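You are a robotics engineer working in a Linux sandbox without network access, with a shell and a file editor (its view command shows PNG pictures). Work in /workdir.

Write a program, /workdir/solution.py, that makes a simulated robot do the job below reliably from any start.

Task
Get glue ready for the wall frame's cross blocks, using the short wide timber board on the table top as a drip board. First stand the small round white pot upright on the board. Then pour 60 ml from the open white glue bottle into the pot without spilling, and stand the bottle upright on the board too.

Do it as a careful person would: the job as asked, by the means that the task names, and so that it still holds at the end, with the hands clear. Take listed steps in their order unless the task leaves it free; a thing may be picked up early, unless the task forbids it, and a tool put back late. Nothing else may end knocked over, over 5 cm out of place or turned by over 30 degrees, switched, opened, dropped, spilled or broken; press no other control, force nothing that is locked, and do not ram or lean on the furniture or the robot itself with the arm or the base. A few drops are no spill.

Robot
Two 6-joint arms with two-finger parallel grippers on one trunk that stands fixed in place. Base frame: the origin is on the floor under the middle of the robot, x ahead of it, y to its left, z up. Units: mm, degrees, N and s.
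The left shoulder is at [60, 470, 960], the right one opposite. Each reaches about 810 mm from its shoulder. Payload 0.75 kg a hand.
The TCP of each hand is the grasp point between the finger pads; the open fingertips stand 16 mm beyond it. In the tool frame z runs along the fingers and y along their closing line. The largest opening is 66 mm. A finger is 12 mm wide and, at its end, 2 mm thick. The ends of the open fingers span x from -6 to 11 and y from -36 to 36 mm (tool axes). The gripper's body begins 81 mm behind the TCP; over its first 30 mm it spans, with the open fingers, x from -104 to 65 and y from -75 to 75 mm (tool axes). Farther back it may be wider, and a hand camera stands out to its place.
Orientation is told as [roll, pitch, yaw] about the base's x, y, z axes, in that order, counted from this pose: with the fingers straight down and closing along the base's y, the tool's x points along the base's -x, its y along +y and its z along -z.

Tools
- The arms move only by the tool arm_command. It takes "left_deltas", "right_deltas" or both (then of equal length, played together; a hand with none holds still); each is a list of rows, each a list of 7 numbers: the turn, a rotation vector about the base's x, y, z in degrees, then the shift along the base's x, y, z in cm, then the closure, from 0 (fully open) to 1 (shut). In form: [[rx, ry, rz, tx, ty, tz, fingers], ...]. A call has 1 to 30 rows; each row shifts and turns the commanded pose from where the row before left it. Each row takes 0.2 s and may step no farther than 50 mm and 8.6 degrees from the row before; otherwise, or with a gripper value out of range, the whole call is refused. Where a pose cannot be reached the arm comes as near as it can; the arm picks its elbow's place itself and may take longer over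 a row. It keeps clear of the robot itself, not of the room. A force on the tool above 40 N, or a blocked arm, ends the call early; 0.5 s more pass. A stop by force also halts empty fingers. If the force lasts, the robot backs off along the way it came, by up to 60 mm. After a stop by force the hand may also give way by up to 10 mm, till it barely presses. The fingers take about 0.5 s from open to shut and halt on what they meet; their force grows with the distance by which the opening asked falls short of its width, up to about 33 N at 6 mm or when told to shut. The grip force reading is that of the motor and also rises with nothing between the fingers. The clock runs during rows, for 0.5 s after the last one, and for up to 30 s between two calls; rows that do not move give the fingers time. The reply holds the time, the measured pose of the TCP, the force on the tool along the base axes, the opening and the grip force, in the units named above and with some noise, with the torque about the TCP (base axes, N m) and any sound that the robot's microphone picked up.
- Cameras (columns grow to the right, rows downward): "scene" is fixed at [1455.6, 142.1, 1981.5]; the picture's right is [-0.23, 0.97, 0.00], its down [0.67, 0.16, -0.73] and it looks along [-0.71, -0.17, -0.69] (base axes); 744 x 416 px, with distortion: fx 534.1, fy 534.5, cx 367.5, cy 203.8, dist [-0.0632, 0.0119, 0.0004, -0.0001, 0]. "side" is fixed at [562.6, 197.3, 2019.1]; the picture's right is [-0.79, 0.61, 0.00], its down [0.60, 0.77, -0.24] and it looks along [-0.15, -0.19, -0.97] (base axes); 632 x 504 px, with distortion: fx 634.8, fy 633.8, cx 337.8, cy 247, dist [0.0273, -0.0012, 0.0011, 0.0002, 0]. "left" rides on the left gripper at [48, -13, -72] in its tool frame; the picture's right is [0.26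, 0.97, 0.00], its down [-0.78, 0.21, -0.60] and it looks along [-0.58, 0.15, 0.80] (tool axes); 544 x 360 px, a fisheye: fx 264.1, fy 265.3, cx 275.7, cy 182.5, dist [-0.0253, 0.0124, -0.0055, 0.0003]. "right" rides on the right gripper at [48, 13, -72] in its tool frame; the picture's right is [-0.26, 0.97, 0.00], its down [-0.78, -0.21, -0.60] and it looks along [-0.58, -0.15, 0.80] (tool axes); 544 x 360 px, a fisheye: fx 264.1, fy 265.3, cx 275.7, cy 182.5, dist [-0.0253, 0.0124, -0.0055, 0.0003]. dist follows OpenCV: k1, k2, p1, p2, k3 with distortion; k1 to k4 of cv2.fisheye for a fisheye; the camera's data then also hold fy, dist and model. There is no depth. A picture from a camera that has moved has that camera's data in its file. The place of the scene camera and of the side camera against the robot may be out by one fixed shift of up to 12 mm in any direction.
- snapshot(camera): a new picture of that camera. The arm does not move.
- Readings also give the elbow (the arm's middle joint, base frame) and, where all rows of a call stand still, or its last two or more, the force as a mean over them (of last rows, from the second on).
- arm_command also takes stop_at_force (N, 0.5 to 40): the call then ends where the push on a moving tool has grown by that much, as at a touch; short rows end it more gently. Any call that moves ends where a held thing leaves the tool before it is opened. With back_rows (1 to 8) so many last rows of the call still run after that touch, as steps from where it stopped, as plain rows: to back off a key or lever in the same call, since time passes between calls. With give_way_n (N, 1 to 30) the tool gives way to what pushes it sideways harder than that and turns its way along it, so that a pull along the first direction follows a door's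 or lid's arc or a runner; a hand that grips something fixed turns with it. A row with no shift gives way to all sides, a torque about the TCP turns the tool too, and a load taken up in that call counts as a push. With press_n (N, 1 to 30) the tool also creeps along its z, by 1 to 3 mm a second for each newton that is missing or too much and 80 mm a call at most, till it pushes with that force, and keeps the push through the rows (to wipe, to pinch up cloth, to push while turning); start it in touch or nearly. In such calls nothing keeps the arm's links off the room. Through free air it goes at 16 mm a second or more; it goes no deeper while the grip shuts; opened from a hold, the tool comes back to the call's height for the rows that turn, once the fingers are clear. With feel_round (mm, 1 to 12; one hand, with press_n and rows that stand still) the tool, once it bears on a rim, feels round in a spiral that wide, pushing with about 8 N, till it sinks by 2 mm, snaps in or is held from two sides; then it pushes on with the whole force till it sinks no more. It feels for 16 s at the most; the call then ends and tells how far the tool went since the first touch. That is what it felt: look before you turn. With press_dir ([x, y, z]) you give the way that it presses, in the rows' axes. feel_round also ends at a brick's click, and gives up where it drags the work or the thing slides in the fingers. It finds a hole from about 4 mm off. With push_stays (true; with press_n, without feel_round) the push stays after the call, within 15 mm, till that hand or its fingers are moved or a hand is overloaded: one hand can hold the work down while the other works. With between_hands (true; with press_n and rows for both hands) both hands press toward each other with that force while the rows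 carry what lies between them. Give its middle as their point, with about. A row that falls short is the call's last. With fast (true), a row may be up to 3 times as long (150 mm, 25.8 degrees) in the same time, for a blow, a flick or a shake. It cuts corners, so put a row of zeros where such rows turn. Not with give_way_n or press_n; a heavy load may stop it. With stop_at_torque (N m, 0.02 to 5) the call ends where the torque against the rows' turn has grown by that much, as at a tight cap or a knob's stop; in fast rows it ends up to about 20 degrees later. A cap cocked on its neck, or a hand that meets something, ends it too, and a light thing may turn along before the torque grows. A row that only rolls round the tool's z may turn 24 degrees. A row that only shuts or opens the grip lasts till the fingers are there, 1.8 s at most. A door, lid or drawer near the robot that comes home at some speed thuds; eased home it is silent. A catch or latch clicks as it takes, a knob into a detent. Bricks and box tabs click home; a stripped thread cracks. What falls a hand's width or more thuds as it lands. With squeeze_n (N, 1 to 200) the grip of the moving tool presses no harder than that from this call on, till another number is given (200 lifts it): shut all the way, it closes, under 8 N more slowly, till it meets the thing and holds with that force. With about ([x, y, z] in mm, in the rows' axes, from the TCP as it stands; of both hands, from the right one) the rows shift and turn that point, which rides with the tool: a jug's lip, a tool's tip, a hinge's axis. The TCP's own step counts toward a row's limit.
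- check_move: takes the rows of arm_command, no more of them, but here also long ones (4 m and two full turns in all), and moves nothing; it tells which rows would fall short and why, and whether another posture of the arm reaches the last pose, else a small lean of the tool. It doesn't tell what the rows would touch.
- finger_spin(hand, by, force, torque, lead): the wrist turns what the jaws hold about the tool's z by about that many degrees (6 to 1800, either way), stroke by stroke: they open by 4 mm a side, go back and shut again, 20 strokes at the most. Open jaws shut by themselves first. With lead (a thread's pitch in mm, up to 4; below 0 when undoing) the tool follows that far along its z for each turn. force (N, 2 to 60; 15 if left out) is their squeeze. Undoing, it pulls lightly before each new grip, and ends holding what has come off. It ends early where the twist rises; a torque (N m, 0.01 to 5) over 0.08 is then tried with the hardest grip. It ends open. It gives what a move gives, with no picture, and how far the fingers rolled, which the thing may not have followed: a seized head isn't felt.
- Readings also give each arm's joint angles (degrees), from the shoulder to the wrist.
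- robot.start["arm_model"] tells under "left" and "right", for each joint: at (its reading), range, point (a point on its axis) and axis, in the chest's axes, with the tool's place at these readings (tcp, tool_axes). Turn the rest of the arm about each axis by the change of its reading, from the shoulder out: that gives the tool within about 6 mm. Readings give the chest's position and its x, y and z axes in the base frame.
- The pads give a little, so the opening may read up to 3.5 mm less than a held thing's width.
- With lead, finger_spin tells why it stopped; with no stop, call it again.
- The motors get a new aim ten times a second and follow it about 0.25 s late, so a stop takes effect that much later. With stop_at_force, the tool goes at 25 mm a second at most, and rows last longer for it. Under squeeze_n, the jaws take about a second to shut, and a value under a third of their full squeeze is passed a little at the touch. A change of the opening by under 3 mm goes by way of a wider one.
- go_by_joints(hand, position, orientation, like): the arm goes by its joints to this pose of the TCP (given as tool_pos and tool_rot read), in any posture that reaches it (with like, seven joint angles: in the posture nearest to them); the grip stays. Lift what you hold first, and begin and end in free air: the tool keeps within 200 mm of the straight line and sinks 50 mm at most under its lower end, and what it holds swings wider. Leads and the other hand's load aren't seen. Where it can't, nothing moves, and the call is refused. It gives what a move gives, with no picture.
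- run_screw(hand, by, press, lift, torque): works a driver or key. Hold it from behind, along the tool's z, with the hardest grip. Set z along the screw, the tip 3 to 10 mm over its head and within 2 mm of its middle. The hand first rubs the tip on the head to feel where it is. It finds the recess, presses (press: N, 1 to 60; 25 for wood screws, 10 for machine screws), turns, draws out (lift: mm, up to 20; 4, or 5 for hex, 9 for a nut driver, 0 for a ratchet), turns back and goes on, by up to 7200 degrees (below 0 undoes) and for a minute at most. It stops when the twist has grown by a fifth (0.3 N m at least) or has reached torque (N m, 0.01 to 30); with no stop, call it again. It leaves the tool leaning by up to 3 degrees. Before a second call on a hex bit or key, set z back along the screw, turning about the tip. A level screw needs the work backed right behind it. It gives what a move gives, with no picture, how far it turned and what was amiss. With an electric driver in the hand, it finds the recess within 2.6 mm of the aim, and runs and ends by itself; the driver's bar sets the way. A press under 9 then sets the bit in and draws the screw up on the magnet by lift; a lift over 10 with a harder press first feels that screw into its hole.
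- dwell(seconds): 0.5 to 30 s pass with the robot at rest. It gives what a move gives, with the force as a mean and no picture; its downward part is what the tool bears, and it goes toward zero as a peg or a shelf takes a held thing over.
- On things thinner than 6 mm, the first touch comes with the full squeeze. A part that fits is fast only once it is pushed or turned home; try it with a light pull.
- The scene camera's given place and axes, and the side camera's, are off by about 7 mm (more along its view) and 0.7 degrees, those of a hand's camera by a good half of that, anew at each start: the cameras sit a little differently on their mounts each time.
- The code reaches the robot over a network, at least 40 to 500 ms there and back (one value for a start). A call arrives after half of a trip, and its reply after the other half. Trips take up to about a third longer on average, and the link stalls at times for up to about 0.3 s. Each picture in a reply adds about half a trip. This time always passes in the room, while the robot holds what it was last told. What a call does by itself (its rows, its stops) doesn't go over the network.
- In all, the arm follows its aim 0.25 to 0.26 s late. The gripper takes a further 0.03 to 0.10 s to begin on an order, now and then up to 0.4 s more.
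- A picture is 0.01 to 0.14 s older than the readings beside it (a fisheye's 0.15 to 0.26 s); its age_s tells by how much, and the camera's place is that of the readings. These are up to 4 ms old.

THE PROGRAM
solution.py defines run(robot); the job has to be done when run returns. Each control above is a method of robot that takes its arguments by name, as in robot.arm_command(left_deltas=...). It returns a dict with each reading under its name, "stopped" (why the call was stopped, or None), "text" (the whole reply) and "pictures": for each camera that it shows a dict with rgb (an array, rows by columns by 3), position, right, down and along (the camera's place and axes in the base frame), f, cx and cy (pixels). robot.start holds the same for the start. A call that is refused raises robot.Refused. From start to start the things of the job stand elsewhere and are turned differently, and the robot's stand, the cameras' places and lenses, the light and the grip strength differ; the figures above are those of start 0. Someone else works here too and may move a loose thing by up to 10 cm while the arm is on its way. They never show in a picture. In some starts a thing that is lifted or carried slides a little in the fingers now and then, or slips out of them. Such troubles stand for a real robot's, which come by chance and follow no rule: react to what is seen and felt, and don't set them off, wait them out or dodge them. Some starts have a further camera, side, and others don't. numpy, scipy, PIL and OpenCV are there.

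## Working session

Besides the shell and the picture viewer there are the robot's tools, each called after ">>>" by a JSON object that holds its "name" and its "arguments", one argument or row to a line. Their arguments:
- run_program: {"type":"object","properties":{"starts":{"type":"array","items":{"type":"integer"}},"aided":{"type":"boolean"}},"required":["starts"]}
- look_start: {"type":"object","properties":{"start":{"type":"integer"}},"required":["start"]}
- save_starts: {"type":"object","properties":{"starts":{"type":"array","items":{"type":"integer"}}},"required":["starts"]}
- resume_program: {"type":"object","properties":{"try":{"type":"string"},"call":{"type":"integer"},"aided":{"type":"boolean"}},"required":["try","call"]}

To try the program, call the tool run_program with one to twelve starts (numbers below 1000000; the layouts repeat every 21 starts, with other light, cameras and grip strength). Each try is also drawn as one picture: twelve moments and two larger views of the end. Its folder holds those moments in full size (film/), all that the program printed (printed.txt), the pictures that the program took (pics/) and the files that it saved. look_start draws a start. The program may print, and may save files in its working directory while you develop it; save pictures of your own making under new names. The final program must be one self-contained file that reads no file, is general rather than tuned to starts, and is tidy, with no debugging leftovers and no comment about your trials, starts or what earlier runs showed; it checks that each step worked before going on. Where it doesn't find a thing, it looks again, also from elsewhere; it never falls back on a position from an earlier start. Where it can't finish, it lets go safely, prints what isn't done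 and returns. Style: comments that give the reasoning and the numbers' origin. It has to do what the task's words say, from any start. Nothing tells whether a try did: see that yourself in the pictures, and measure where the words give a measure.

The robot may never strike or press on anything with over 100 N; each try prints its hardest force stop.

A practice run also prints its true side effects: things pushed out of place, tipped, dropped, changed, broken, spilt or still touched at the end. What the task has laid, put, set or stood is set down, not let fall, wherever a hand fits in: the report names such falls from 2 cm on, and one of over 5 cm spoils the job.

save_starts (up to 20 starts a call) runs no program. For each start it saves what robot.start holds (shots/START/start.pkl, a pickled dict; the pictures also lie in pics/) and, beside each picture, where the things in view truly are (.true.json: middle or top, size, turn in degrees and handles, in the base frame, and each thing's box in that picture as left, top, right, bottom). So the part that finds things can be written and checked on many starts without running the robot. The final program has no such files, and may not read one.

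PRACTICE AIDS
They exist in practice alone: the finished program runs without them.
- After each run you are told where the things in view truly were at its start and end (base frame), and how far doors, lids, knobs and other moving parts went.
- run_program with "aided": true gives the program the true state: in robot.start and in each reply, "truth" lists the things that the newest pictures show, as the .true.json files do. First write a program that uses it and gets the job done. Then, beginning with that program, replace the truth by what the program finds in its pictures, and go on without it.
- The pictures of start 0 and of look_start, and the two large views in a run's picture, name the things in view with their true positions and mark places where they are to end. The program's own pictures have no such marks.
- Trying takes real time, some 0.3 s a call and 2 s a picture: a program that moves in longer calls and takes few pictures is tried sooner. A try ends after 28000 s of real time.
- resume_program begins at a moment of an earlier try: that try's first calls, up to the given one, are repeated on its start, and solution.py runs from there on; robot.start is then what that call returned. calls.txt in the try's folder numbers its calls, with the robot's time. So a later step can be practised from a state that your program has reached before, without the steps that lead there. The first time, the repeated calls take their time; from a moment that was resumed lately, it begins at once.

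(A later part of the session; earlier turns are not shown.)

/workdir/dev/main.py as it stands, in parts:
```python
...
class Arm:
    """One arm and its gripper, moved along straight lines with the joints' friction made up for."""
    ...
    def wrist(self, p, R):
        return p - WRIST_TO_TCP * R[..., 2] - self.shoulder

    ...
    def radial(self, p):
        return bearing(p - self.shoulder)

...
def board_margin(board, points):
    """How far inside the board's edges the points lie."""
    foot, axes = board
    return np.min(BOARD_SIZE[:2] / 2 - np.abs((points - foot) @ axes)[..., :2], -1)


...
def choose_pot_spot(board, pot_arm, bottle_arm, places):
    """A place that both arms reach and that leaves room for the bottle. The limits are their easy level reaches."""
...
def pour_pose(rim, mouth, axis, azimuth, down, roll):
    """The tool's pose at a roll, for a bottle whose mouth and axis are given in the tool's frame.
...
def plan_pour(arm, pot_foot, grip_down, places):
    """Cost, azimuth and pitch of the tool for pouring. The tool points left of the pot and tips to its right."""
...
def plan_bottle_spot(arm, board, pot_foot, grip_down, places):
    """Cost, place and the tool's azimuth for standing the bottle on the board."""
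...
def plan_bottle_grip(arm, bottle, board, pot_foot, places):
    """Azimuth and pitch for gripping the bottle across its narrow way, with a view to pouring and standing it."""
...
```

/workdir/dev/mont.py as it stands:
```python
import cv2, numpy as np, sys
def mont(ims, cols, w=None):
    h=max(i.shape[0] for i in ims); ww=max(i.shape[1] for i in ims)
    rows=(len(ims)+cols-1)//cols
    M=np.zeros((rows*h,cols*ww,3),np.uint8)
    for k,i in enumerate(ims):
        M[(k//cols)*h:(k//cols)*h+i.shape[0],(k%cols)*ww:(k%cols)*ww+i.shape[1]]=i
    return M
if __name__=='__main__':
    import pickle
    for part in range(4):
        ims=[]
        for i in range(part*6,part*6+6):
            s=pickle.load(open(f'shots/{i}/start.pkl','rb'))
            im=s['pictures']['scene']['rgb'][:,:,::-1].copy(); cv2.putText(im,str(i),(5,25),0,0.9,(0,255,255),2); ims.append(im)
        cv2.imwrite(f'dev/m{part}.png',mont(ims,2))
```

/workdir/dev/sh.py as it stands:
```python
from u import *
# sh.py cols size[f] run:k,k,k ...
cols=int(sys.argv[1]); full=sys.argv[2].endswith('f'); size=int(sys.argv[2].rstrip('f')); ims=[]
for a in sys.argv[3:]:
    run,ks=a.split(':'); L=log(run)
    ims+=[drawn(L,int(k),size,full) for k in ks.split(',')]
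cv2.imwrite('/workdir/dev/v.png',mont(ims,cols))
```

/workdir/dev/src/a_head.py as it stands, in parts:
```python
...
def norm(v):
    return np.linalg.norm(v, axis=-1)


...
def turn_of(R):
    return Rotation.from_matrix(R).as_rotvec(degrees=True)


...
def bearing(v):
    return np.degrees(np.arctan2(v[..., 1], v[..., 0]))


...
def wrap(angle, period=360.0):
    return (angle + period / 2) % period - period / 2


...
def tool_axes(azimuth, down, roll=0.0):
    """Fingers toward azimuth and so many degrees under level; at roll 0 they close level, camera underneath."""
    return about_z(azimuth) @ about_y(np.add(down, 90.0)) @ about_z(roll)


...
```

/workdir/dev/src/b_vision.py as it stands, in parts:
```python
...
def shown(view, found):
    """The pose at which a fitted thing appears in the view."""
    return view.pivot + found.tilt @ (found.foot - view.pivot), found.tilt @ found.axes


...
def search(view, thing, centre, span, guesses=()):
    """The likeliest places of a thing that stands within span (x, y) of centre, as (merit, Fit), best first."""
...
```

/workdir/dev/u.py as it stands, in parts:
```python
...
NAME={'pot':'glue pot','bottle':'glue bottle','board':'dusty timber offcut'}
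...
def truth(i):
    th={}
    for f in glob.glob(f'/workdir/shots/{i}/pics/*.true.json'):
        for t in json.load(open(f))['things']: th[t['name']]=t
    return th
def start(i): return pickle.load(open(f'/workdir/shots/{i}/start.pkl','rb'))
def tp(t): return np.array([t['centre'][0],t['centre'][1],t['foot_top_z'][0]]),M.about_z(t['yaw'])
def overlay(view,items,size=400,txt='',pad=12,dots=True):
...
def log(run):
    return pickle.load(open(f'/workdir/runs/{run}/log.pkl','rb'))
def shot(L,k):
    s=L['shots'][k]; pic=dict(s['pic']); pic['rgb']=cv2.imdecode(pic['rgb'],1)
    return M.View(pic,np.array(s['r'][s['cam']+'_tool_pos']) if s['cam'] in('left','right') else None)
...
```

```bash
cd /workdir; cat runs/019_start2/notes.txt | grep -v "^.*update pot #[0-9]* q 0.[4-6]" | cut -c1-200 | head -120
```

```text
[2] located board [2.4 3.8 0. ] [0.3, 0.18, 0.39]
[2] located pot [3.5 4.4 0. ] [0.37, 0.44]
[2] located bottle [1.3 3.6 0. ] [0.37, 0.37, 0.34]
[15] inspect [0.53, 0.53, 0.53, 0.53] board #6 q 0.42 err [-6.6  2.5 -7.4] yaw -0.89 tilt [-1.7  0. ]
[25] inspect [0.47, 0.47] pot #7 q 0.37 err [-20.6  18.6  -5.2] yaw  tilt [-7.8 -2.6]
[25] plan pot 55 -1 31.56
[36] update pot #8 q 0.35 err [-14.9  13.2  -3.5] yaw  tilt [-6.8 -4.6]
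[40] confirm pot #9 q 0.25 err [-13.5   5.2  -1.8] yaw  tilt [-7.2 -3.6]
[43] width 4.8
[45] set_down [-48.1 184.3  11.2] lean 8.18 3 slant 10 error [0.  0.  3.5] margin 70.0
[48] update board #11 q 0.41 err [-6.2  0.9 -0.3] yaw -1.14 tilt [ 0. -0.]
[48] held 0 pot #11 q 0.54 err [-3.4 -0.1 12.6] yaw  tilt [9.7 1. ]
[48] set_down [-10.    1.1 -11.5] lean 17.12 18 slant 10 error [ 9.1 -9.8  6. ] margin 70.0
[50] update board #12 q 0.41 err [-6.2  0.9 -0.4] yaw -1.16 tilt [0. 0.]
[50] held 0 pot #12 q 0.56 err [-2.2  4.6 11.8] yaw  tilt [0.9 1. ]
[50] set_down [ 2.  -3.5  0.2] lean 9.76 10 slant 10 error [ 6.4 -6.5  3.9] margin 70.0
[55] touch at 0.25 [ 0.9  0.8  0.5 -0.8  1.1 -0.2]
[60] update board #13 q 0.4 err [-6.4  0.7 -0.6] yaw -1.26 tilt [0.1 0. ]
[60] STANDS pot spare 33.8 true margin 68.29
[66] inspect [0.41, 0.4, 0.4] bottle #14 q 0.33 err [ 12.3 -11.8  -8.6] yaw -5.82 tilt [-0.3  1.1]
[66] plan bottle [  0.2 -72.8  20. ]
[82] update bottle #15 q 0.41 err [19.8  4.6  5.6] yaw -7.24 tilt [-0.5 -2. ]
[84] update bottle #16 q 0.37 err [18.5  5.8  7.7] yaw -6.17 tilt [-0.9 -1.8]
[88] width 41.1
[112] held -30 bottle #19 q 0.3 err [-1.8 73.1 22. ] yaw 0.75 tilt [5.1 7.4]
[112] roll 62.0 tilt 58.91 55 mouth [-31.4  -2.2   0. ] error [-36.5   3.7   3.4] ml 0.0
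[115] held -30 bottle #20 q 0.33 err [-10.1  85.3  30.4] yaw 2.37 tilt [-4.5 -3.6]
[115] roll 62.0 tilt 56.03 55 mouth [-6.4 12.4  0. ] error [-40.4  11.    1.2] ml 0.0
[118] held 0 bottle #21 q 0.34 err [-5.7 86.7 22.5] yaw 3.01 tilt [-0.9 -1.5]
[118] roll 62.0 tilt 55.79 55 mouth [-0.   5.5  0. ] error [-39.3  16.8  -0.3] ml 0.0
[120] held 0 bottle #22 q 0.37 err [  1.1 100.4  18.7] yaw 2.17 tilt [-1.9 -2.5]
[120] roll 68.0 tilt 60.77 61 mouth [ 0.1 11.4  0. ] error [-37.6  28.7  -6. ] ml 0.0
[122] held 0 bottle #23 q 0.42 err [  8.5 100.8  18.4] yaw 1.61 tilt [0.9 0.2]
[122] roll 74.0 tilt 66.96 66 mouth [ 1.3 -1.2  0. ] error [-36.3  29.1  -5.2] ml 0.0
[123] held 0 bottle #24 q 0.42 err [ 12.  103.   20.7] yaw 2.32 tilt [0.9 0.5]
[123] roll 80.0 tilt 72.24 71 mouth [ 1.  -1.1  0. ] error [-36.1  29.4  -4.9] ml 0.0
[125] held 0 bottle #25 q 0.39 err [ 12.8 104.7  21.3] yaw 3.08 tilt [0.3 0.6]
[125] roll 82.31 tilt 75.18 74 mouth [0.7 0.6 0. ] error [-36.2  30.   -5. ] ml 0.0
[126] held 0 bottle #26 q 0.37 err [ 13.8 103.5  22.6] yaw 3.03 tilt [ 0.3 -0. ]
[126] roll 84.62 tilt 77.29 76 mouth [-0.7 -0.2  0. ] error [-36.1  29.3  -4. ] ml 0.0
[128] held 0 bottle #27 q 0.36 err [ 15.6 104.1  22.5] yaw 3.18 tilt [0.1 0.1]
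[128] roll 86.92 tilt 79.23 78 mouth [1.  0.4 0. ] error [-36.   30.   -4.7] ml 0.0
[130] held 0 bottle #28 q 0.38 err [ 16.4 104.2  22.5] yaw 3.36 tilt [0.4 0.3]
[130] roll 89.23 tilt 81.32 80 mouth [1.2 1.3 0. ] error [-36.1  29.9  -5.1] ml 0.0
[131] held 0 bottle #29 q 0.38 err [ 18.4 103.1  24.7] yaw 2.81 tilt [0.7 0.8]
[131] roll 91.54 tilt 83.98 82 mouth [ 0.8 -1.2  0. ] error [-35.6  29.6  -3.6] ml 0.0
[133] held 0 bottle #30 q 0.35 err [ 19.8 103.8  24.5] yaw 3.99 tilt [ 0.2 -0.1]
[133] roll 93.85 tilt 85.98 84 mouth [1.1 0.5 0. ] error [-35.6  29.8  -3.7] ml 0.0
[134] held -30 bottle #31 q 0.32 err [ 19.5 101.   26.1] yaw 3.0 tilt [0.5 1.3]
[134] roll 96.15 tilt 87.0 85 mouth [ 0.5 -1.7  0. ] error [-35.7  28.1  -2.9] ml 0.0
[137] held -30 bottle #32 q 0.31 err [ 21.2 101.1  25.7] yaw 3.8 tilt [0.3 0.1]
[137] roll 98.46 tilt 89.8 88 mouth [0.5 0.9 0. ] error [-35.6  29.   -3.2] ml 1.0
[140] held 0 bottle #33 q 0.34 err [ 17.2 103.1  25. ] yaw 2.74 tilt [-0.3 -0.2]
[140] ML 31.1 depth 98.91 mouth [ 4.7 -1.1  0. ]
[143] pulse 100.39 89
[147] held 0 bottle #34 q 0.34 err [ 16.8 102.6  25.2] yaw 2.83 tilt [0.1 0.2]
[147] ML 45.56 depth 99.6 mouth [ 3.8 -0.6  0. ]
[149] pulse 100.51 89
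[154] held 0 bottle #35 q 0.33 err [ 17.  102.5  25.1] yaw 2.86 tilt [0.5 0.4]
[154] ML 53.53 depth 100.21 mouth [ 3.7 -0.3  0. ]
[156] pulse 100.16 89
[160] held 0 bottle #36 q 0.34 err [ 17.4 102.6  25.2] yaw 3.05 tilt [-0.2 -0.4]
[160] ML 56.41 depth 100.52 mouth [ 4.4 -0.4  0. ]
[162] pulse 100.85 89
[167] held 0 bottle #37 q 0.36 err [ 17.4 102.6  25.7] yaw 3.07 tilt [0.2 0.4]
[167] ML 58.58 depth 100.78 mouth [ 3.8 -0.2  0. ]
[178] update board #38 q 0.25 err [-4.9 -0.4 -7.8] yaw 2.98 tilt [-4.8 -2. ]
[178] set_down [-23.8  -2.3 -14.2] lean 1.15 4 slant 0 error [-35.9  28.9  -2.8] margin 60.0
[180] update board #39 q 0.32 err [-8.1 10.9  0.2] yaw 3.25 tilt [ 0. -0.]
[180] held 0 bottle #39 q 0.38 err [-20.1  22.8  -5.5] yaw 0.55 tilt [-4.9 -8.3]
[180] set_down [-17.3  35.9   6.3] lean 9.76 5 slant 0 error [-35.6  13.3 -11.4] margin 60.0
[182] update board #40 q 0.28 err [-8.  11.3  0.2] yaw 3.32 tilt [-0. -0.]
[182] held 0 bottle #40 q 0.4 err [-22.   19.8  -3.9] yaw 0.96 tilt [ 0.5 -0.9]
[182] set_down [ 1.3 -2.3 -5. ] lean 1.0 4 slant 0 error [-37.7  13.4  -6.9] margin 60.0
[190] touch at -4.25 [-0.   0.5  0.3 -2.   0.7  1.1]
[195] update board #41 q 0.25 err [-7.4 10.3  0.4] yaw 3.27 tilt [ 0.  -0.1]
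[195] update bottle #41 q 0.2 err [-20.7  16.1  -1.5] yaw -0.97 tilt [-0.2 -0.3]
[195] TROUBLE the bottle is not where it was
[207] located board [2.  3.9 0. ] [0.24, 0.38, 0.36]
[207] located pot [3.  4.6 0. ] [0.7, 0.7, 0.14, 0.68, 0.68, 0.21]
[207] located bottle [2.3 3.8 0. ] [0.53, 0.53, 0.52, 0.63, 0.63]
[225] TROUBLE the board cannot be made out from close by
[253] located board [-14.3   9.6   0. ] [0.32]
[253] located pot [3.  4.6 0. ] [0.7, 0.7, 0.14, 0.68, 0.67, 0.22]
[253] located bottle [2.4 4.2 0. ] [0.56, 0.53, 0.53, 0.53, 0.63, 0.63]
[268] TROUBLE the board cannot be made out from close by
[295] located board [-16.3   8.9   0. ] [0.32]
[295] located pot [3.  4.6 0. ] [0.7, 0.7, 0.67, 0.67, 0.21]
[295] located bottle [2.3 3.9 0. ] [0.56, 0.53, 0.53, 0.52, 0.63, 0.62]
[312] TROUBLE the board cannot be made out from close by
[338] located board [-17.3   9.7   0. ] [0.33]
[338] located pot [3.  4.6 0. ] [0.7, 0.7, 0.68, 0.67, 0.21]
[338] located bottle [2.4 4.1 0. ] [0.55, 0.54, 0.53, 0.53, 0.63, 0.63]
[353] TROUBLE the board cannot be made out from close by
[380] located board [-18.7   8.7   0. ] [0.33]
[380] located pot [3.  4.6 0. ] [0.71, 0.7, 0.68, 0.66, 0.22]
[380] located bottle [2.2 3.5 0. ] [0.53, 0.53, 0.53, 0.22, 0.63, 0.62]
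[396] TROUBLE the board cannot be made out from close by
[424] located board [-18.8   8.4   0. ] [0.33]
[424] located pot [3.  4.6 0. ] [0.7, 0.7, 0.68, 0.67, 0.22]
[424] located bottle [2.5 4.4 0. ] [0.56, 0.54, 0.53, 0.53, 0.63, 0.63]
[437] TROUBLE the board cannot be made out from close by
```

```bash
cd /workdir; cat runs/019_start9/notes.txt | cut -c1-200 | head -120
```

```text
[2] located board [-11.9  -8.3   0. ] [0.43, 0.15, 0.14, 0.31]
[2] located pot [-11.5  -9.4   0. ] [0.41, 0.44]
[2] located bottle [-14.5  -8.    0. ] [0.25, 0.29]
[18] inspect [0.54, 0.54, 0.53] board #6 q 0.44 err [11.1  3.1 -6.4] yaw 2.68 tilt [-4.  -0.9]
[29] inspect [0.52, 0.52] pot #7 q 0.41 err [-2.8 13.6 -6.2] yaw  tilt [-2.9 -0.3]
[29] plan pot 55 1 18.11
[41] update pot #8 q 0.38 err [ 1.2  6.6 -2.5] yaw  tilt [-2.4 -1.5]
[44] confirm pot #9 q 0.3 err [3.4 6.1 0.5] yaw  tilt [-2.6 -1.2]
[48] width 5.1
[50] set_down [-72.6 199.8  10.6] lean 2.76 1 slant 5 error [0.  0.  2.5] margin 52.5
[56] update board #11 q 0.44 err [11.3  6.  -0.4] yaw 2.74 tilt [0.1 0.1]
[56] held 0 pot #11 q 0.58 err [10.2  4.6 14.8] yaw  tilt [4.  1.2]
[56] set_down [ -9.8  -0.1 -10.3] lean 8.43 7 slant 5 error [12.3  0.1 14.4] margin 52.5
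[59] update board #12 q 0.44 err [11.8  5.9 -0.1] yaw 2.71 tilt [ 0. -0.]
[59] held 0 pot #12 q 0.57 err [10.5  4.   9.4] yaw  tilt [-0.   0.1]
[59] set_down [1.8 0.5 1.6] lean 4.73 4 slant 5 error [12.  -0.1 13.7] margin 52.5
[64] touch at 4.28 [ 0.1  0.8  0.9 -0.6  0.2  1.3]
[69] update board #13 q 0.43 err [12.8  6.1 -0.1] yaw 2.68 tilt [-0. -0.]
[69] update pot #13 q 0.37 err [10.6 -0.5  1.4] yaw  tilt [-0.1 -0.1]
[69] STANDS pot spare 12.75 true margin 52.93
[76] inspect [0.43, 0.43] bottle #14 q 0.38 err [ 19.    0.5 -10.6] yaw 2.47 tilt [-0.4  0.5]
[76] plan bottle [35.9 29.5  5. ]
[92] update bottle #15 q 0.42 err [ 6.  -8.  -2.3] yaw 0.83 tilt [-3.9  1.2]
[95] update bottle #16 q 0.4 err [ 5.4 -8.2 -3. ] yaw -0.42 tilt [-3.5  0.2]
[100] width 39.6
[114] update pot #18 q 0.48 err [-6.8 14.5 -6.3] yaw  tilt [-2.7 -1.1]
[125] update pot #19 q 0.49 err [-5.7 14.4  3.2] yaw  tilt [ 0.5 -0.2]
[125] held 0 bottle #19 q 0.43 err [20.  83.3 20.4] yaw -4.03 tilt [ 0.6 -1.9]
[125] roll 62.0 tilt 62.05 64 mouth [-3.8 26.6  0. ] error [-3.5 25.9 -1. ] ml 0.0
[128] update pot #20 q 0.51 err [-5.9 13.8  1.1] yaw  tilt [ 0.1 -0.1]
[128] held 0 bottle #20 q 0.42 err [22.6 90.2 18.9] yaw -1.13 tilt [2.7 1.1]
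[128] roll 62.0 tilt 64.6 64 mouth [3.4 7.9 0. ] error [-2.6 32.8 -4.1] ml 0.0
[130] update pot #21 q 0.51 err [-6.  13.5  0.6] yaw  tilt [ 0.  -0.1]
[130] held 0 bottle #21 q 0.41 err [ 27.4 101.7  16.8] yaw 0.51 tilt [-1.8 -1. ]
[130] roll 68.0 tilt 69.59 70 mouth [3.8 7.9 0. ] error [ -0.1  39.1 -12.4] ml 0.0
[133] update pot #22 q 0.51 err [-6.1 13.5  0.4] yaw  tilt [ 0.  -0.1]
[133] held 0 bottle #22 q 0.37 err [30.1 99.3 13.9] yaw -1.04 tilt [-2.  -0.2]
[133] roll 74.0 tilt 73.76 76 mouth [ 0.  -0.2  0. ] error [ -0.7  36.8 -13.9] ml 0.0
[135] update pot #23 q 0.5 err [-6.2 13.4  0.3] yaw  tilt [ 0.  -0.1]
[135] held 0 bottle #23 q 0.36 err [ 31.5 100.2  11.1] yaw -1.58 tilt [-0.2  0.4]
[135] roll 76.31 tilt 75.59 78 mouth [0.2 0.  0. ] error [ -0.5  37.7 -14.9] ml 0.0
[137] update pot #24 q 0.51 err [-6.3 13.4  0.4] yaw  tilt [-0. -0.]
[137] held 0 bottle #24 q 0.36 err [31.6 99.7  8.8] yaw -2.2 tilt [-1.2  0.4]
[137] roll 78.62 tilt 76.45 80 mouth [0.5 0.4 0. ] error [ -0.5  37.4 -16.2] ml 0.0
[140] update pot #25 q 0.51 err [-6.3 13.4  0.4] yaw  tilt [ 0. -0.]
[140] held 0 bottle #25 q 0.35 err [32.7 99.2  6.3] yaw -2.42 tilt [-0.9  0.7]
[140] roll 80.92 tilt 77.67 83 mouth [-0.6 -1.4  0. ] error [ -0.9  36.3 -17. ] ml 0.0
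[142] update pot #26 q 0.5 err [-6.4 13.4  0.3] yaw  tilt [-0. -0.]
[142] held -30 bottle #26 q 0.32 err [32.9 98.5  3.2] yaw -2.45 tilt [-1.3  1.3]
[142] roll 83.23 tilt 78.95 86 mouth [ 0.3 -0.5  0. ] error [ -1.4  35.4 -19.1] ml 1.0
[146] update pot #27 q 0.49 err [-6.4 13.4  0.5] yaw  tilt [ 0. -0.]
[146] held -30 bottle #27 q 0.33 err [29.6 95.2  4.8] yaw -2.66 tilt [ 2.6 -2.3]
[146] ML 13.24 depth 83.9 mouth [ 2.6 -0.1  0. ]
[150] pulse 86.54 88
[155] update pot #28 q 0.49 err [-6.4 13.5  0.6] yaw  tilt [ 0. -0.]
[155] held 0 bottle #28 q 0.33 err [30.9 97.1  9.5] yaw -2.94 tilt [-1.  -0.1]
[155] ML 37.97 depth 86.2 mouth [ 2.1 -0.5  0. ]
[157] pulse 86.65 88
[162] update pot #29 q 0.49 err [-6.4 13.4  0.6] yaw  tilt [-0. -0.]
[162] held 0 bottle #29 q 0.36 err [31.  96.3  7.2] yaw -2.95 tilt [ 0.3 -0. ]
[162] ML 47.06 depth 86.76 mouth [ 2.4 -0.   0. ]
[164] pulse 87.76 90
[170] update pot #30 q 0.48 err [-6.6 13.4  0.5] yaw  tilt [ 0.  -0.1]
[170] held 0 bottle #30 q 0.34 err [30.8 96.9  7.9] yaw -2.84 tilt [-0.8  0.5]
[170] ML 57.23 depth 87.58 mouth [2. 0. 0.]
[172] pulse 87.76 90
[177] update pot #31 q 0.48 err [-6.6 13.3  0.4] yaw  tilt [ 0. -0.]
[177] held 0 bottle #31 q 0.35 err [30.8 98.2  5.8] yaw -3.31 tilt [ 0.4 -0.1]
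[177] ML 59.6 depth 87.3 mouth [2.4 0.9 0. ]
[189] update board #32 q 0.39 err [ -2.3  13.8 -11.4] yaw 0.55 tilt [-1.5  0.3]
[189] update pot #32 q 0.41 err [-2.6 13.1  1.6] yaw  tilt [ 0.1 -0. ]
[189] set_down [ 37.8 -62.9 -10.9] lean 1.86 3 slant 0 error [ -0.9  36.2 -15.7] margin 40.0
[189] TROUBLE the left arm cannot reach the place
[202] located board [-11.8  -8.3   0. ] [0.55, 0.55, 0.38, 0.37]
[202] located pot [-12.6  -8.5   0. ] [0.41, 0.4, 0.67, 0.67]
[215] inspect [0.37, 0.37] board #35 q 0.4 err [ 3.8  8.6 -8.9] yaw -0.04 tilt [-1.5 -0.5]
[215] update pot #35 q 0.4 err [2.8 8.7 0.7] yaw  tilt [ 0.  -0.1]
[215] STANDS pot spare 15.87 true margin 52.93
[219] update board #36 q 0.38 err [-0.5 15.3 -8.9] yaw 0.58 tilt [-1.7  0.6]
[219] update pot #36 q 0.42 err [-1.3 14.5  1. ] yaw  tilt [ 0. -0.]
[219] set_down [  38.2 -324.1    7.5] lean 5.57 1 slant 0 error [ -0.9  36.2 -15.7] margin 40.0
[219] TROUBLE the left arm cannot reach the place
[228] located board [-11.9  -8.3   0. ] [0.54, 0.54, 0.38, 0.38]
[228] located pot [-12.6  -8.5   0. ] [0.4, 0.4, 0.67, 0.67]
[240] inspect [0.38, 0.37] board #39 q 0.39 err [ 2.5  8.3 -9.3] yaw -0.07 tilt [-1.4 -0.8]
[240] update pot #39 q 0.39 err [1.9 8.5 1.1] yaw  tilt [ 0.1 -0. ]
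[240] STANDS pot spare 16.25 true margin 52.93
[244] update board #40 q 0.39 err [-1.9 16.  -9.3] yaw 0.56 tilt [-2.1  0.2]
[244] update pot #40 q 0.44 err [-2.5 15.4  1.1] yaw  tilt [ 0. -0.]
[244] set_down [  37.3 -325.6   16.7] lean 4.78 1 slant 0 error [ -0.9  36.2 -15.7] margin 40.0
[244] TROUBLE the left arm cannot reach the place
[253] located board [-11.9  -8.3   0. ] [0.55, 0.55, 0.38, 0.38]
[253] located pot [-12.5  -8.5   0. ] [0.41, 0.41, 0.68, 0.67]
[266] inspect [0.37, 0.37] board #43 q 0.39 err [ 3.3  8.8 -8.4] yaw -0.0 tilt [-1.5 -0.6]
[266] update pot #43 q 0.4 err [2.4 8.7 0.9] yaw  tilt [ 0.  -0.1]
[266] STANDS pot spare 15.85 true margin 52.93
[270] update board #44 q 0.38 err [-0.5 14.7 -9.2] yaw 0.51 tilt [-1.7  0.5]
[270] update pot #44 q 0.42 err [-1.5 14.   0.9] yaw  tilt [ 0.  -0.1]
[270] set_down [  40.  -325.7   23.3] lean 3.82 1 slant 0 error [ -0.9  36.2 -15.7] margin 40.0
[270] TROUBLE the left arm cannot reach the place
[279] located board [-11.9  -8.3   0. ] [0.55, 0.54, 0.37, 0.37]
[279] located pot [-12.6  -8.5   0. ] [0.41, 0.41, 0.67, 0.67]
[292] inspect [0.38, 0.38] board #47 q 0.4 err [ 2.9  8.7 -9. ] yaw -0.02 tilt [-1.5 -0.6]
[292] update pot #47 q 0.39 err [2.  8.7 0.9] yaw  tilt [ 0.1 -0.1]
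[292] STANDS pot spare 15.86 true margin 52.93
[297] update board #48 q 0.39 err [-0.3 14.8 -8.5] yaw 0.6 tilt [-1.8  0.6]
[297] update pot #48 q 0.42 err [-1.2 14.   0.6] yaw  tilt [-0.  -0.1]
[297] set_down [  41.6 -325.2   24.8] lean 3.71 0 slant 0 error [ -0.9  36.2 -15.7] margin 40.0
[297] TROUBLE the left arm cannot reach the place
[305] located board [-11.9  -8.3   0. ] [0.55, 0.55, 0.38, 0.38]
[305] located pot [-12.6  -8.5   0. ] [0.4, 0.4, 0.67, 0.67]
[318] inspect [0.38, 0.37] board #51 q 0.4 err [ 2.5  8.4 -9.1] yaw -0.06 tilt [-1.5 -0.7]
[318] update pot #51 q 0.4 err [1.8 8.7 0.8] yaw  tilt [ 0.  -0.1]
[318] STANDS pot spare 16.21 true margin 52.93
[322] update board #52 q 0.39 err [ 0.7 14.8 -9.3] yaw 0.44 tilt [-1.7  0.7]
[322] update pot #52 q 0.42 err [-0.5 14.4  0.8] yaw  tilt [-0.  -0.1]
[322] set_down [  42.3 -327.    16.1] lean 4.41 1 slant 0 error [ -0.9  36.2 -15.7] margin 40.0
[322] TROUBLE the left arm cannot reach the place
[330] located board [-11.8  -8.3   0. ] [0.54, 0.54, 0.38, 0.37]
[330] located pot [-12.6  -8.5   0. ] [0.41, 0.41, 0.67, 0.67]
```

```bash
cd /workdir/dev; python3 - <<'EOF'
from u import *
L=log('019_start2'); print([(i,s['cam']) for i,s in enumerate(L['shots'])][36:56])
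EOF
python3 sh.py 2 360f 019_start2:19,38,39,41,44,45
```

```text
[(36, 'right'), (37, 'right'), (38, 'right'), (39, 'right'), (40, 'right'), (41, 'right'), (42, 'scene'), (43, 'side'), (44, 'right'), (45, 'scene'), (46, 'side'), (47, 'right'), (48, 'right'), (49, 'scene'), (50, 'side'), (51, 'right'), (52, 'right'), (53, 'scene'), (54, 'side'), (55, 'right')]
```

View /workdir/dev/v.png

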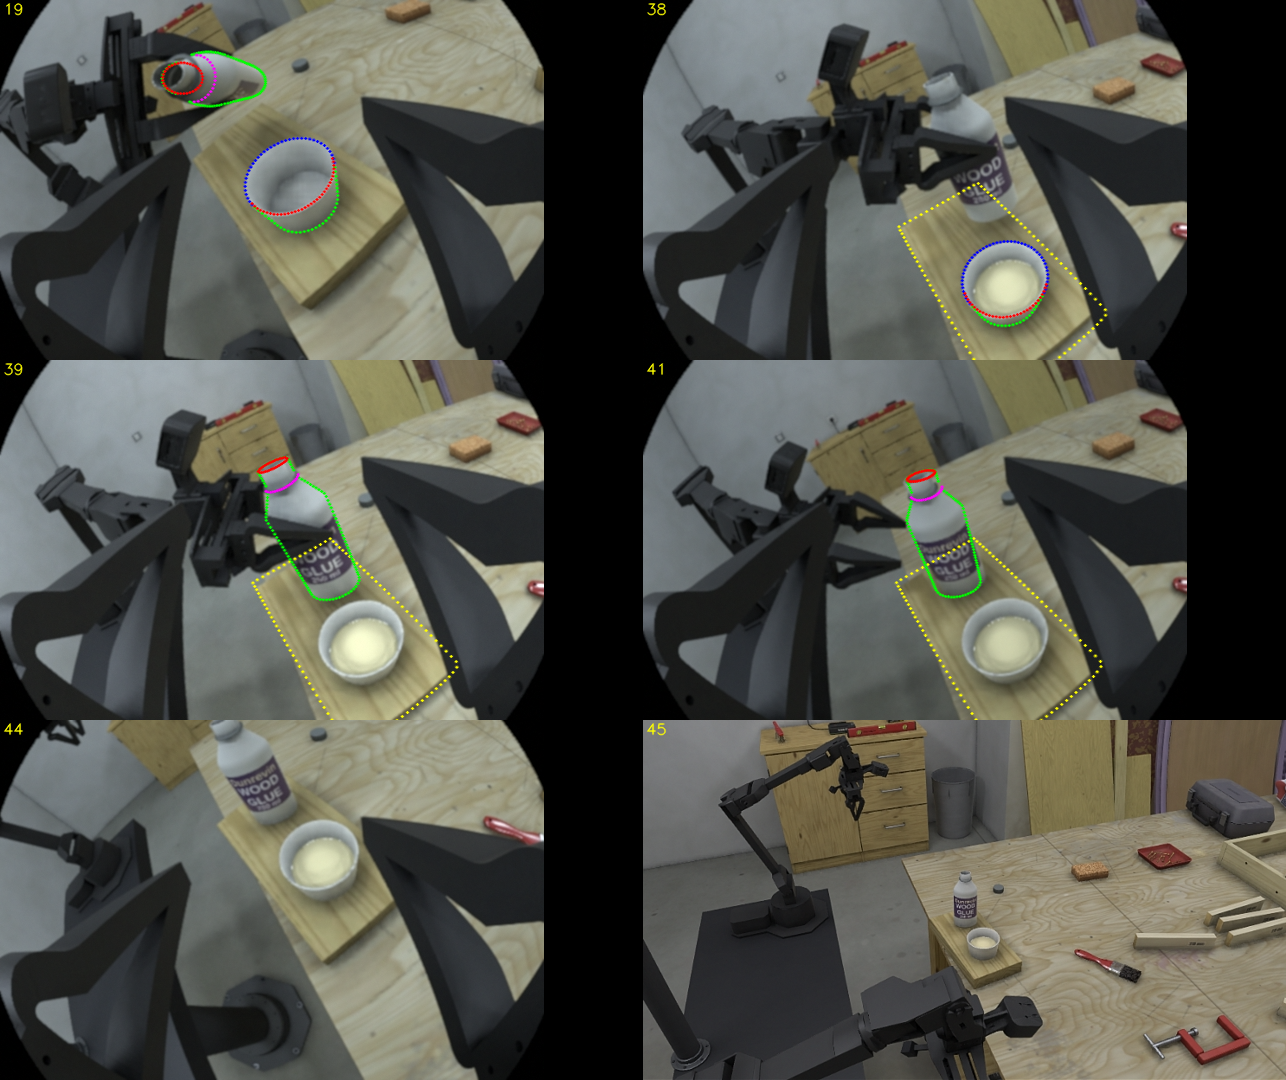

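```bash
cd /workdir/dev; cat > d1.py <<'EOF'
from u import *
L=log('019_start2'); 
for k in (44,48,6):
    v=shot(L,k); th=L['shots'][k]['truth']; b=tp(th[NAME['board']])
    t=time.time(); r=M.search(v,M.BOARD,b[0],(144,144),[b]); print(k,time.time()-t)
    for m,f in r:
        p,R=M.shown(v,f); print('  merit %.2f q %.2f'%(m,f.quality),f.foot-b[0],M.turn_of(f.tilt),M.wrap(M.bearing(f.axes[:,0])-M.bearing(b[1][:,0]),180))
v=shot(L,44); r=M.search(v,M.BOARD,b[0],(144,144),[b]); f=max(r,key=lambda e:e[1].quality)[1]
im=overlay(v,[(M.BOARD,*M.shown(v,f))],600)
h=v.layers[...,1]; h=np.clip((h+0.1)/0.7*255,0,255).astype(np.uint8); h=cv2.resize(cv2.cvtColor(h,cv2.COLOR_GRAY2BGR),(906,600))
cv2.imwrite('v.png',np.hstack([im,h]))
EOF
python3 d1.py; cat ../runs/019_start0/notes.txt | grep -v "update pot #[0-9]* q 0.[4-6]" | grep -v "roll\|held 0 bottle #[23]" | cut -c1-200;  cat ../runs/019_start5/notes.txt | grep -v "update pot #[0-9]* q 0.[4-6]" | grep -v "roll\|held 0 bottle #[23]"| cut -c1-200
```

```text
44 1.0923423767089844
  merit 0.10 q 0.36 [-3.2  7.4 -6.6] [-5.4 -1.8  0. ] 3.241462718170183
  merit 0.09 q 0.36 [-4.5  7.5 -6.6] [-5.5 -2.1  0. ] 3.2589546017943007
  merit 0.02 q 0.10 [104.6 117.1  -2.3] [0.  1.7 0. ] -31.62494330871074
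  merit 0.01 q 0.08 [-103.1   -4.1   -0.5] [-0.5  0.3  0. ] -6.26763131863602
  merit 0.01 q 0.05 [-44.4 -39.2  -1.1] [-0.9 -0.4  0. ] 25.602791057303804
48 1.0508661270141602
  merit 0.11 q 0.35 [ 2.4  9.7 -7.5] [-5.7 -0.8  0. ] 3.3231132528091223
  merit 0.07 q 0.26 [ 6.8 -8.8 -4.2] [-1.3  0.5  0. ] 3.4008587010691684
  merit 0.04 q 0.15 [117.3 121.4  -1.5] [-0.7 -0.1  0. ] -19.539339339496493
  merit 0.04 q 0.13 [ 5.  57.1 -2.9] [-2.3  1.9  0. ] -5.192842478370565
  merit 0.01 q 0.04 [-50.  -23.4   1.6] [-1.3 -0.4  0. ] 23.65858635353186
6 1.2565593719482422
  merit 0.35 q 0.42 [-6.2  2.4 -7.1] [-1.6  0.2  0. ] -0.8899321077495728
  merit 0.35 q 0.42 [-6.6  2.5 -7.4] [-1.6  0.1  0. ] -0.8875447122008353
  merit 0.35 q 0.42 [-6.6  2.5 -7.3] [-1.6  0.   0. ] -0.8859195872024941
  merit 0.09 q 0.16 [-9.9 71.  -0.8] [0.4 0.4 0. ] -9.109246571605865
  merit 0.05 q 0.12 [-10.9 -94.9  -5.4] [4.6 1.2 0. ] -9.317718387329492
[2] located board [ 5.7 -4.5  0. ] [0.45, 0.17, 0.3]
[2] located pot [ 4.7 -4.3  0. ] [0.35, 0.47]
[2] located bottle [ 6.6 -5.6  0. ] [0.27, 0.26, 0.32]
[17] inspect [0.54, 0.54, 0.54, 0.54] board #6 q 0.45 err [-12.2  -3.5  -7.1] yaw -1.62 tilt [ 2.4 -4.1]
[28] inspect [0.58, 0.57] pot #7 q 0.45 err [1.1 1.1 8.9] yaw  tilt [4.4 2.3]
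[28] plan pot 55 -1 26.38
[43] confirm pot #9 q 0.33 err [ 3.4 -6.9 -0.3] yaw  tilt [3.1 3.4]
[51] width 4.8
[54] set_down [-63.6 334.3  -4.6] lean 3.82 1 slant 20 error [0.  0.  2.6] margin 60.0
[60] update board #11 q 0.37 err [-11.9  -0.9  -1.6] yaw -1.51 tilt [0.  0.1]
[60] held 0 pot #11 q 0.61 err [-1.6  7.1 24.3] yaw  tilt [ 1.7 -1. ]
[60] set_down [  7.1 -22.1  -7.2] lean 22.15 24 slant 20 error [-12.   12.6   7.6] margin 52.5
[64] update board #12 q 0.4 err [-10.2  -1.6  -1.8] yaw -1.52 tilt [0.1 0.1]
[64] held 0 pot #12 q 0.6 err [-1.9  7.9 24.2] yaw  tilt [ 0.1 -0. ]
[64] set_down [ 1.6 -0.7 -2.3] lean 20.45 22 slant 20 error [-11.8  11.9   9. ] margin 52.5
[68] touch at 16.34 [ 0.2  1.9  0.3 -0.4 -0.4  0.5]
[74] update board #13 q 0.41 err [-9.8 -2.3 -1.7] yaw -1.52 tilt [0.1 0.1]
[74] STANDS pot spare 10.14 true margin 42.82
[80] inspect [0.58, 0.58] bottle #14 q 0.45 err [ 1.  -9.  -6.1] yaw -1.79 tilt [ 4.2 -1.2]
[80] plan bottle [  0.3 287.2  20. ]
[103] update bottle #15 q 0.46 err [-10.4  -3.1  -5.1] yaw -2.46 tilt [ 3.9 -1.8]
[106] update bottle #16 q 0.49 err [-8.9 -2.6 -6.9] yaw -3.68 tilt [ 3.5 -2.1]
[111] width 43.3
[137] held -30 bottle #19 q 0.32 err [23.8 69.4 26.9] yaw 3.78 tilt [ 2.3 -0.1]
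[172] ML 21.12 depth 104.96 mouth [ 6.6 -1.9  0. ]
[175] pulse 106.68 88
[180] ML 40.0 depth 107.03 mouth [ 5.1 -5.1  0. ]
[183] pulse 108.17 89
[188] ML 54.39 depth 107.79 mouth [ 5.4 -2.4  0. ]
[191] pulse 107.49 89
[196] ML 55.64 depth 107.6 mouth [ 5.6 -2.2  0. ]
[199] pulse 107.8 89
[204] ML 58.1 depth 108.06 mouth [ 5.5 -1.9  0. ]
[218] update board #37 q 0.44 err [-8.8 -8.9 -5.8] yaw 0.32 tilt [5.2 2.4]
[218] update pot #37 q 0.33 err [-4.9 -5.3  0.7] yaw  tilt [0.2 0.1]
[218] set_down [ 92.1 -79.6 -19.1] lean 7.58 8 slant 0 error [ 2.5 13.7 -8.5] margin 62.5
[222] update board #38 q 0.43 err [-8.8 -9.5  0.4] yaw 0.42 tilt [ 0.2 -0. ]
[222] set_down [ 11.4  21.5 -10.5] lean 5.19 1 slant 0 error [-4.9  5.   2.7] margin 70.0
[224] update board #39 q 0.44 err [-8.9 -9.4  0.4] yaw 0.47 tilt [ 0.1 -0.1]
[224] set_down [-0.8 -1.3  4.3] lean 0.28 4 slant 0 error [-5.4  6.   1.2] margin 70.0
[231] touch at 3.34 [ 0.2  0.4  0.5 -1.9  0.6  1.4]
[236] update board #40 q 0.4 err [-9.2 -8.6  1.2] yaw 0.54 tilt [ 0.2 -0.1]
[236] update bottle #40 q 0.29 err [0.6 7.2 1.2] yaw -2.91 tilt [ 0.  -0.5]
[236] STANDS bottle spare 33.17 true margin 69.56
[253] located board [10.3 -3.3  0. ] [0.43, 0.43, 0.25, 0.34, 0.34]
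[253] located pot [ 5.2 -4.5  0. ] [0.78, 0.78]
[253] located bottle [ 4.6 -5.   0. ] [0.57, 0.57, 0.53, 0.53]
[2] located board [-3.3 -4.1  0. ] [0.41, 0.41, 0.15, 0.33]
[2] located pot [ 0.2 -6.   0. ] [0.33, 0.51]
[2] located bottle [  7.4 -16.    0. ] [0.28, 0.32]
[18] inspect [0.4, 0.4] board #6 q 0.33 err [0.3 8.7 5.4] yaw 1.07 tilt [-3.2 -2.5]
[30] inspect [0.47, 0.47] pot #7 q 0.38 err [ 4.6 -0.1  0.3] yaw  tilt [ 1. -0.]
[30] plan pot 40 1 49.17
[45] update pot #8 q 0.37 err [5.5 4.6 2.5] yaw  tilt [ 1.  -0.3]
[48] confirm pot #9 q 0.25 err [3.6 6.1 3.1] yaw  tilt [ 1.3 -0.1]
[55] width 5.7
[58] set_down [-137.8  132.2    0.8] lean 0.95 2 slant 0 error [-0.  -0.  -2.5] margin 67.5
[61] update board #11 q 0.26 err [-15.7   9.7   0.1] yaw 1.06 tilt [-0.  0.]
[61] held 0 pot #11 q 0.45 err [ 4.6 10.6 -2.2] yaw  tilt [0.6 0.2]
[61] set_down [-22.1  -7.3   3.4] lean 0.86 2 slant 0 error [ 6.1 15.7 -6.1] margin 70.0
[64] update board #12 q 0.25 err [ 1.4  8.8 -1.3] yaw 0.66 tilt [0.3 0.2]
[64] held 0 pot #12 q 0.54 err [ 5.  10.   1.2] yaw  tilt [0.2 0.1]
[64] set_down [16.3 -7.8 -5. ] lean 0.37 2 slant 0 error [ 7.7 14.1 -3.1] margin 67.5
[67] update board #13 q 0.3 err [ 2.5  7.9 -1.4] yaw 1.0 tilt [0.3 0.2]
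[67] held 0 pot #13 q 0.5 err [5.1 9.4 2.3] yaw  tilt [-0.2 -0.1]
[67] set_down [2.5 1.1 1.6] lean 0.49 2 slant 0 error [ 7.7 14.  -2.8] margin 67.5
[74] touch at 0.5 [ 0.2  0.3  0.4  0.8  1.  -0.3]
[82] update board #14 q 0.31 err [ 3.   7.1 -1.1] yaw 0.94 tilt [0.2 0.2]
[82] STANDS pot spare 30.87 true margin 67.0
[87] inspect [0.5, 0.5, 0.5] bottle #15 q 0.42 err [11.6  4.3  0.1] yaw -5.08 tilt [-0.9 -0.6]
[87] plan bottle [  0.1 271.9  20. ]
[109] update bottle #16 q 0.35 err [-2.4 10.  17.1] yaw -4.9 tilt [-2.  -1.8]
[113] update bottle #17 q 0.4 err [-1.5 10.7 14.3] yaw -4.77 tilt [-2.9 -1.1]
[120] width 42.2
[155] held -30 bottle #23 q 0.33 err [55.  75.2 24.8] yaw -2.35 tilt [0.  1.4]
[158] held -30 bottle #24 q 0.32 err [55.8 74.3 25.1] yaw -2.5 tilt [0.4 0.8]
[169] held -30 bottle #26 q 0.32 err [59.6 78.5 24.2] yaw -2.27 tilt [0.4 0.5]
[172] held -30 bottle #27 q 0.31 err [61.5 79.1 23.6] yaw -1.73 tilt [ 0.4 -0.2]
[175] held -30 bottle #28 q 0.3 err [62.1 77.7 24.7] yaw -1.54 tilt [0.2 0.2]
[179] held -30 bottle #29 q 0.28 err [62.7 74.4 27. ] yaw -1.68 tilt [0.  0.6]
[184] held -30 bottle #30 q 0.31 err [58.1 78.7 24.7] yaw -2.0 tilt [-0.8 -0. ]
[184] ML 30.56 depth 93.96 mouth [ 5. -4.  0.]
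[188] pulse 94.51 88
[193] held -30 bottle #31 q 0.3 err [58.1 78.6 27.6] yaw 0.1 tilt [-3.7 -3.8]
[193] ML 37.64 depth 94.73 mouth [-0.6 -1.3  0. ]
[197] pulse 96.39 88
[202] held -30 bottle #32 q 0.31 err [59.8 76.6 26.4] yaw -0.7 tilt [-1.2 -1.9]
[202] ML 42.56 depth 96.4 mouth [-1.6 -1.6  0. ]
[207] pulse 97.93 89
[212] held -30 bottle #33 q 0.32 err [60.2 76.3 27.3] yaw -0.94 tilt [-0.8 -1. ]
[212] ML 53.29 depth 97.83 mouth [-2.2 -1.4  0. ]
[216] pulse 97.72 89
[222] held -30 bottle #34 q 0.31 err [60.9 77.2 26. ] yaw -1.38 tilt [-0.6 -0.7]
[222] ML 54.49 depth 97.99 mouth [-2.5 -0.8  0. ]
[225] pulse 98.72 90
[231] held -30 bottle #35 q 0.32 err [60.9 76.  26.5] yaw -1.41 tilt [-0.7 -1. ]
[231] ML 62.04 depth 98.6 mouth [-2.4 -1.   0. ]
[245] update board #36 q 0.3 err [ 2.1  2.4 -3.1] yaw -0.78 tilt [1.5 0.2]
[245] set_down [-22.2  13.9 -17.9] lean 6.35 8 slant 0 error [ 9.2  4.  -3.6] margin 62.5
[247] update board #37 q 0.27 err [ 2.5  2.5 -0.4] yaw -0.7 tilt [-0.1  0. ]
[247] set_down [ 7.  14.4 -1.7] lean 5.77 6 slant 0 error [ 2.4 -0.  -5.1] margin 62.5
[251] update board #38 q 0.28 err [2.9 2.8 0.4] yaw -0.74 tilt [-0.  -0.1]
[251] set_down [-2.3 -3.7 -1. ] lean 0.64 1 slant 0 error [ 3.5  2.5 -4.5] margin 62.5
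[259] touch at -2.01 [-0.2  0.7  0.4 -0.   1.  -0.8]
[264] update board #39 q 0.26 err [3.3 2.2 1.4] yaw -0.86 tilt [ 0.2 -0.1]
[264] update bottle #39 q 0.39 err [6.5 6.9 0.1] yaw -2.07 tilt [0.  0.4]
[264] STANDS bottle spare 27.44 true margin 61.0
[281] located board [-0.3 -6.1  0. ] [0.44, 0.44, 0.14, 0.37, 0.37]
[281] located pot [-1.7 -6.2  0. ] [0.54, 0.53, 0.93, 0.92, 0.26]
[281] located bottle [  7.5 -13.8   0. ] [0.51, 0.5, 0.48, 0.61, 0.61]
```

View /workdir/dev/v.png

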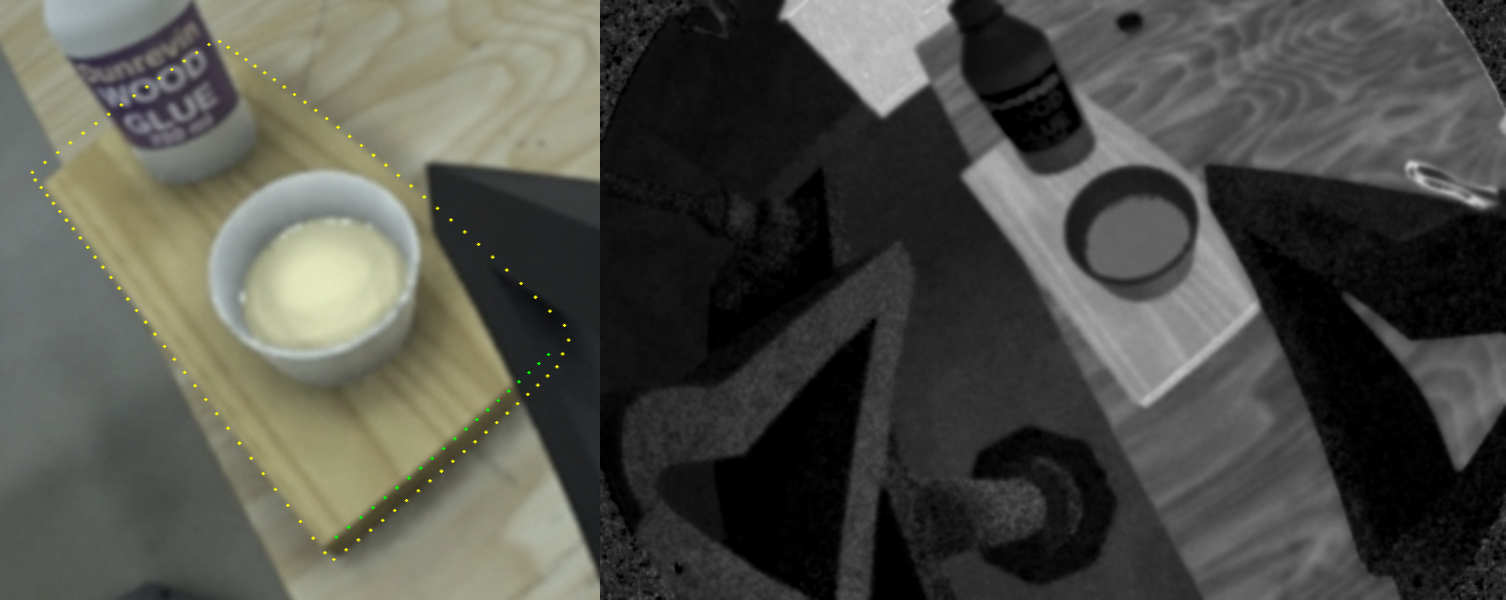

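```bash
cd /workdir/dev; cat > t4.py <<'EOF'
from u import *
import io; M._OUT=io.StringIO()
class Rb: pass
for i in range(21):
    rb=Rb(); rb.start=start(i); R_,L_=M.Arm(rb,'right'),M.Arm(rb,'left'); th=truth(i); b=tp(th[NAME['board']]); po=tp(th['glue pot']); bo=tp(th['glue bottle'])
    spot=M.choose_pot_spot(b,R_,L_,[(M.BOTTLE,*bo)]); pl=[(M.BOARD,*b),(M.POT,spot,np.eye(3))]
    az,down=M.plan_bottle_grip(L_,bo,b,spot,pl); R=M.tool_axes(az,down); s0=M.norm(L_.wrist(bo[0]+96*M.UP,R)); skew=M.wrap(az-M.bearing(bo[1][:,0]),180)
    c,paz,pd=M.plan_pour(L_,spot,down,pl); axis=M.tool_axes(0.,down)[2]
    s1=[int(M.norm(L_.wrist(*M.pour_pose(spot+45*M.UP,axis*72,axis,paz,pd,r)))) for r in (62.,80.,100.)]
    c2,bs,baz=M.plan_bottle_spot(L_,b,spot,down,pl); s2=M.norm(L_.wrist(bs+(96+28)*M.UP,M.tool_axes(baz,down)))
    print(i,'grip down %d skew %d stretch %d |'%(down,skew,s0),'pot margin %d'%M.board_margin(b,spot),'pour %.1f turn %d down %d'%(c,paz-L_.radial(spot),pd),s1,'| stand %.1f margin %d dist %d turn %d stretch %d'%(c2,M.board_margin(b,bs),M.norm(bs-spot),baz-L_.radial(bs),s2))
EOF
python3 t4.py; python3 sh.py 3 500 019_start0:40,39,13 019_start5:39,11,12
```

```text
0 grip down 20 skew 0 stretch 419 | pot margin 52 pour 0.1 turn 30 down 25 [437, 437, 447] | stand 0.2 margin 62 dist 127 turn 18 stretch 519
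1 grip down 20 skew 15 stretch 511 | pot margin 60 pour 0.1 turn 30 down 25 [505, 506, 516] | stand 2.9 margin 54 dist 107 turn 0 stretch 584
2 grip down 20 skew 0 stretch 498 | pot margin 69 pour 0.1 turn 30 down 25 [501, 502, 512] | stand 0.0 margin 60 dist 127 turn 18 stretch 429
3 grip down 10 skew 0 stretch 408 | pot margin 59 pour 0.1 turn 30 down 15 [515, 515, 523] | stand 2.4 margin 55 dist 114 turn -12 stretch 581
4 grip down 20 skew 0 stretch 448 | pot margin 60 pour 0.1 turn 30 down 25 [457, 458, 468] | stand 0.2 margin 62 dist 143 turn 18 stretch 540
5 grip down 20 skew 0 stretch 499 | pot margin 69 pour 0.1 turn 30 down 25 [505, 506, 516] | stand 0.0 margin 62 dist 127 turn 18 stretch 436
6 grip down 5 skew 0 stretch 457 | pot margin 52 pour 0.3 turn 25 down 10 [552, 552, 558] | stand 12.3 margin 39 dist 91 turn -11 stretch 596
7 grip down 20 skew 0 stretch 448 | pot margin 60 pour 0.2 turn 30 down 20 [545, 545, 553] | stand 1.2 margin 55 dist 120 turn 0 stretch 578
8 grip down 20 skew 5 stretch 544 | pot margin 69 pour 0.3 turn 25 down 20 [549, 550, 559] | stand 0.1 margin 60 dist 120 turn 18 stretch 484
9 grip down 5 skew 0 stretch 470 | pot margin 52 pour 0.4 turn 30 down 10 [563, 562, 568] | stand 26.8 margin 40 dist 91 turn -6 stretch 600
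10 grip down 20 skew 0 stretch 499 | pot margin 59 pour 0.1 turn 30 down 25 [513, 514, 524] | stand 1.1 margin 55 dist 122 turn 6 stretch 576
11 grip down 20 skew 0 stretch 329 | pot margin 69 pour 0.1 turn 30 down 25 [500, 501, 511] | stand 0.0 margin 62 dist 127 turn 18 stretch 444
12 grip down 20 skew 0 stretch 539 | pot margin 59 pour 0.1 turn 30 down 25 [424, 425, 434] | stand 0.0 margin 62 dist 142 turn 18 stretch 375
13 grip down 10 skew 0 stretch 455 | pot margin 59 pour 0.1 turn 30 down 15 [533, 533, 540] | stand 4.6 margin 55 dist 105 turn -12 stretch 592
14 grip down 10 skew 0 stretch 433 | pot margin 54 pour 1.8 turn 25 down 15 [572, 573, 581] | stand 4.7 margin 45 dist 97 turn 18 stretch 559
15 grip down 15 skew 0 stretch 375 | pot margin 52 pour 0.0 turn 30 down 15 [543, 543, 550] | stand 22.3 margin 40 dist 87 turn 0 stretch 600
16 grip down 20 skew 0 stretch 422 | pot margin 67 pour 0.1 turn 30 down 25 [514, 515, 525] | stand 0.0 margin 62 dist 135 turn 18 stretch 445
17 grip down 20 skew 0 stretch 402 | pot margin 59 pour 0.2 turn 30 down 25 [526, 527, 537] | stand 2.8 margin 54 dist 107 turn 0 stretch 584
18 grip down 5 skew 0 stretch 481 | pot margin 52 pour 0.4 turn 30 down 10 [529, 527, 533] | stand 8.8 margin 47 dist 90 turn 18 stretch 594
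19 grip down 20 skew 0 stretch 438 | pot margin 52 pour 0.1 turn 30 down 25 [515, 516, 526] | stand 0.0 margin 62 dist 150 turn 18 stretch 453
20 grip down 20 skew 0 stretch 434 | pot margin 59 pour 0.1 turn 30 down 25 [482, 483, 493] | stand 0.2 margin 62 dist 135 turn 18 stretch 560
```

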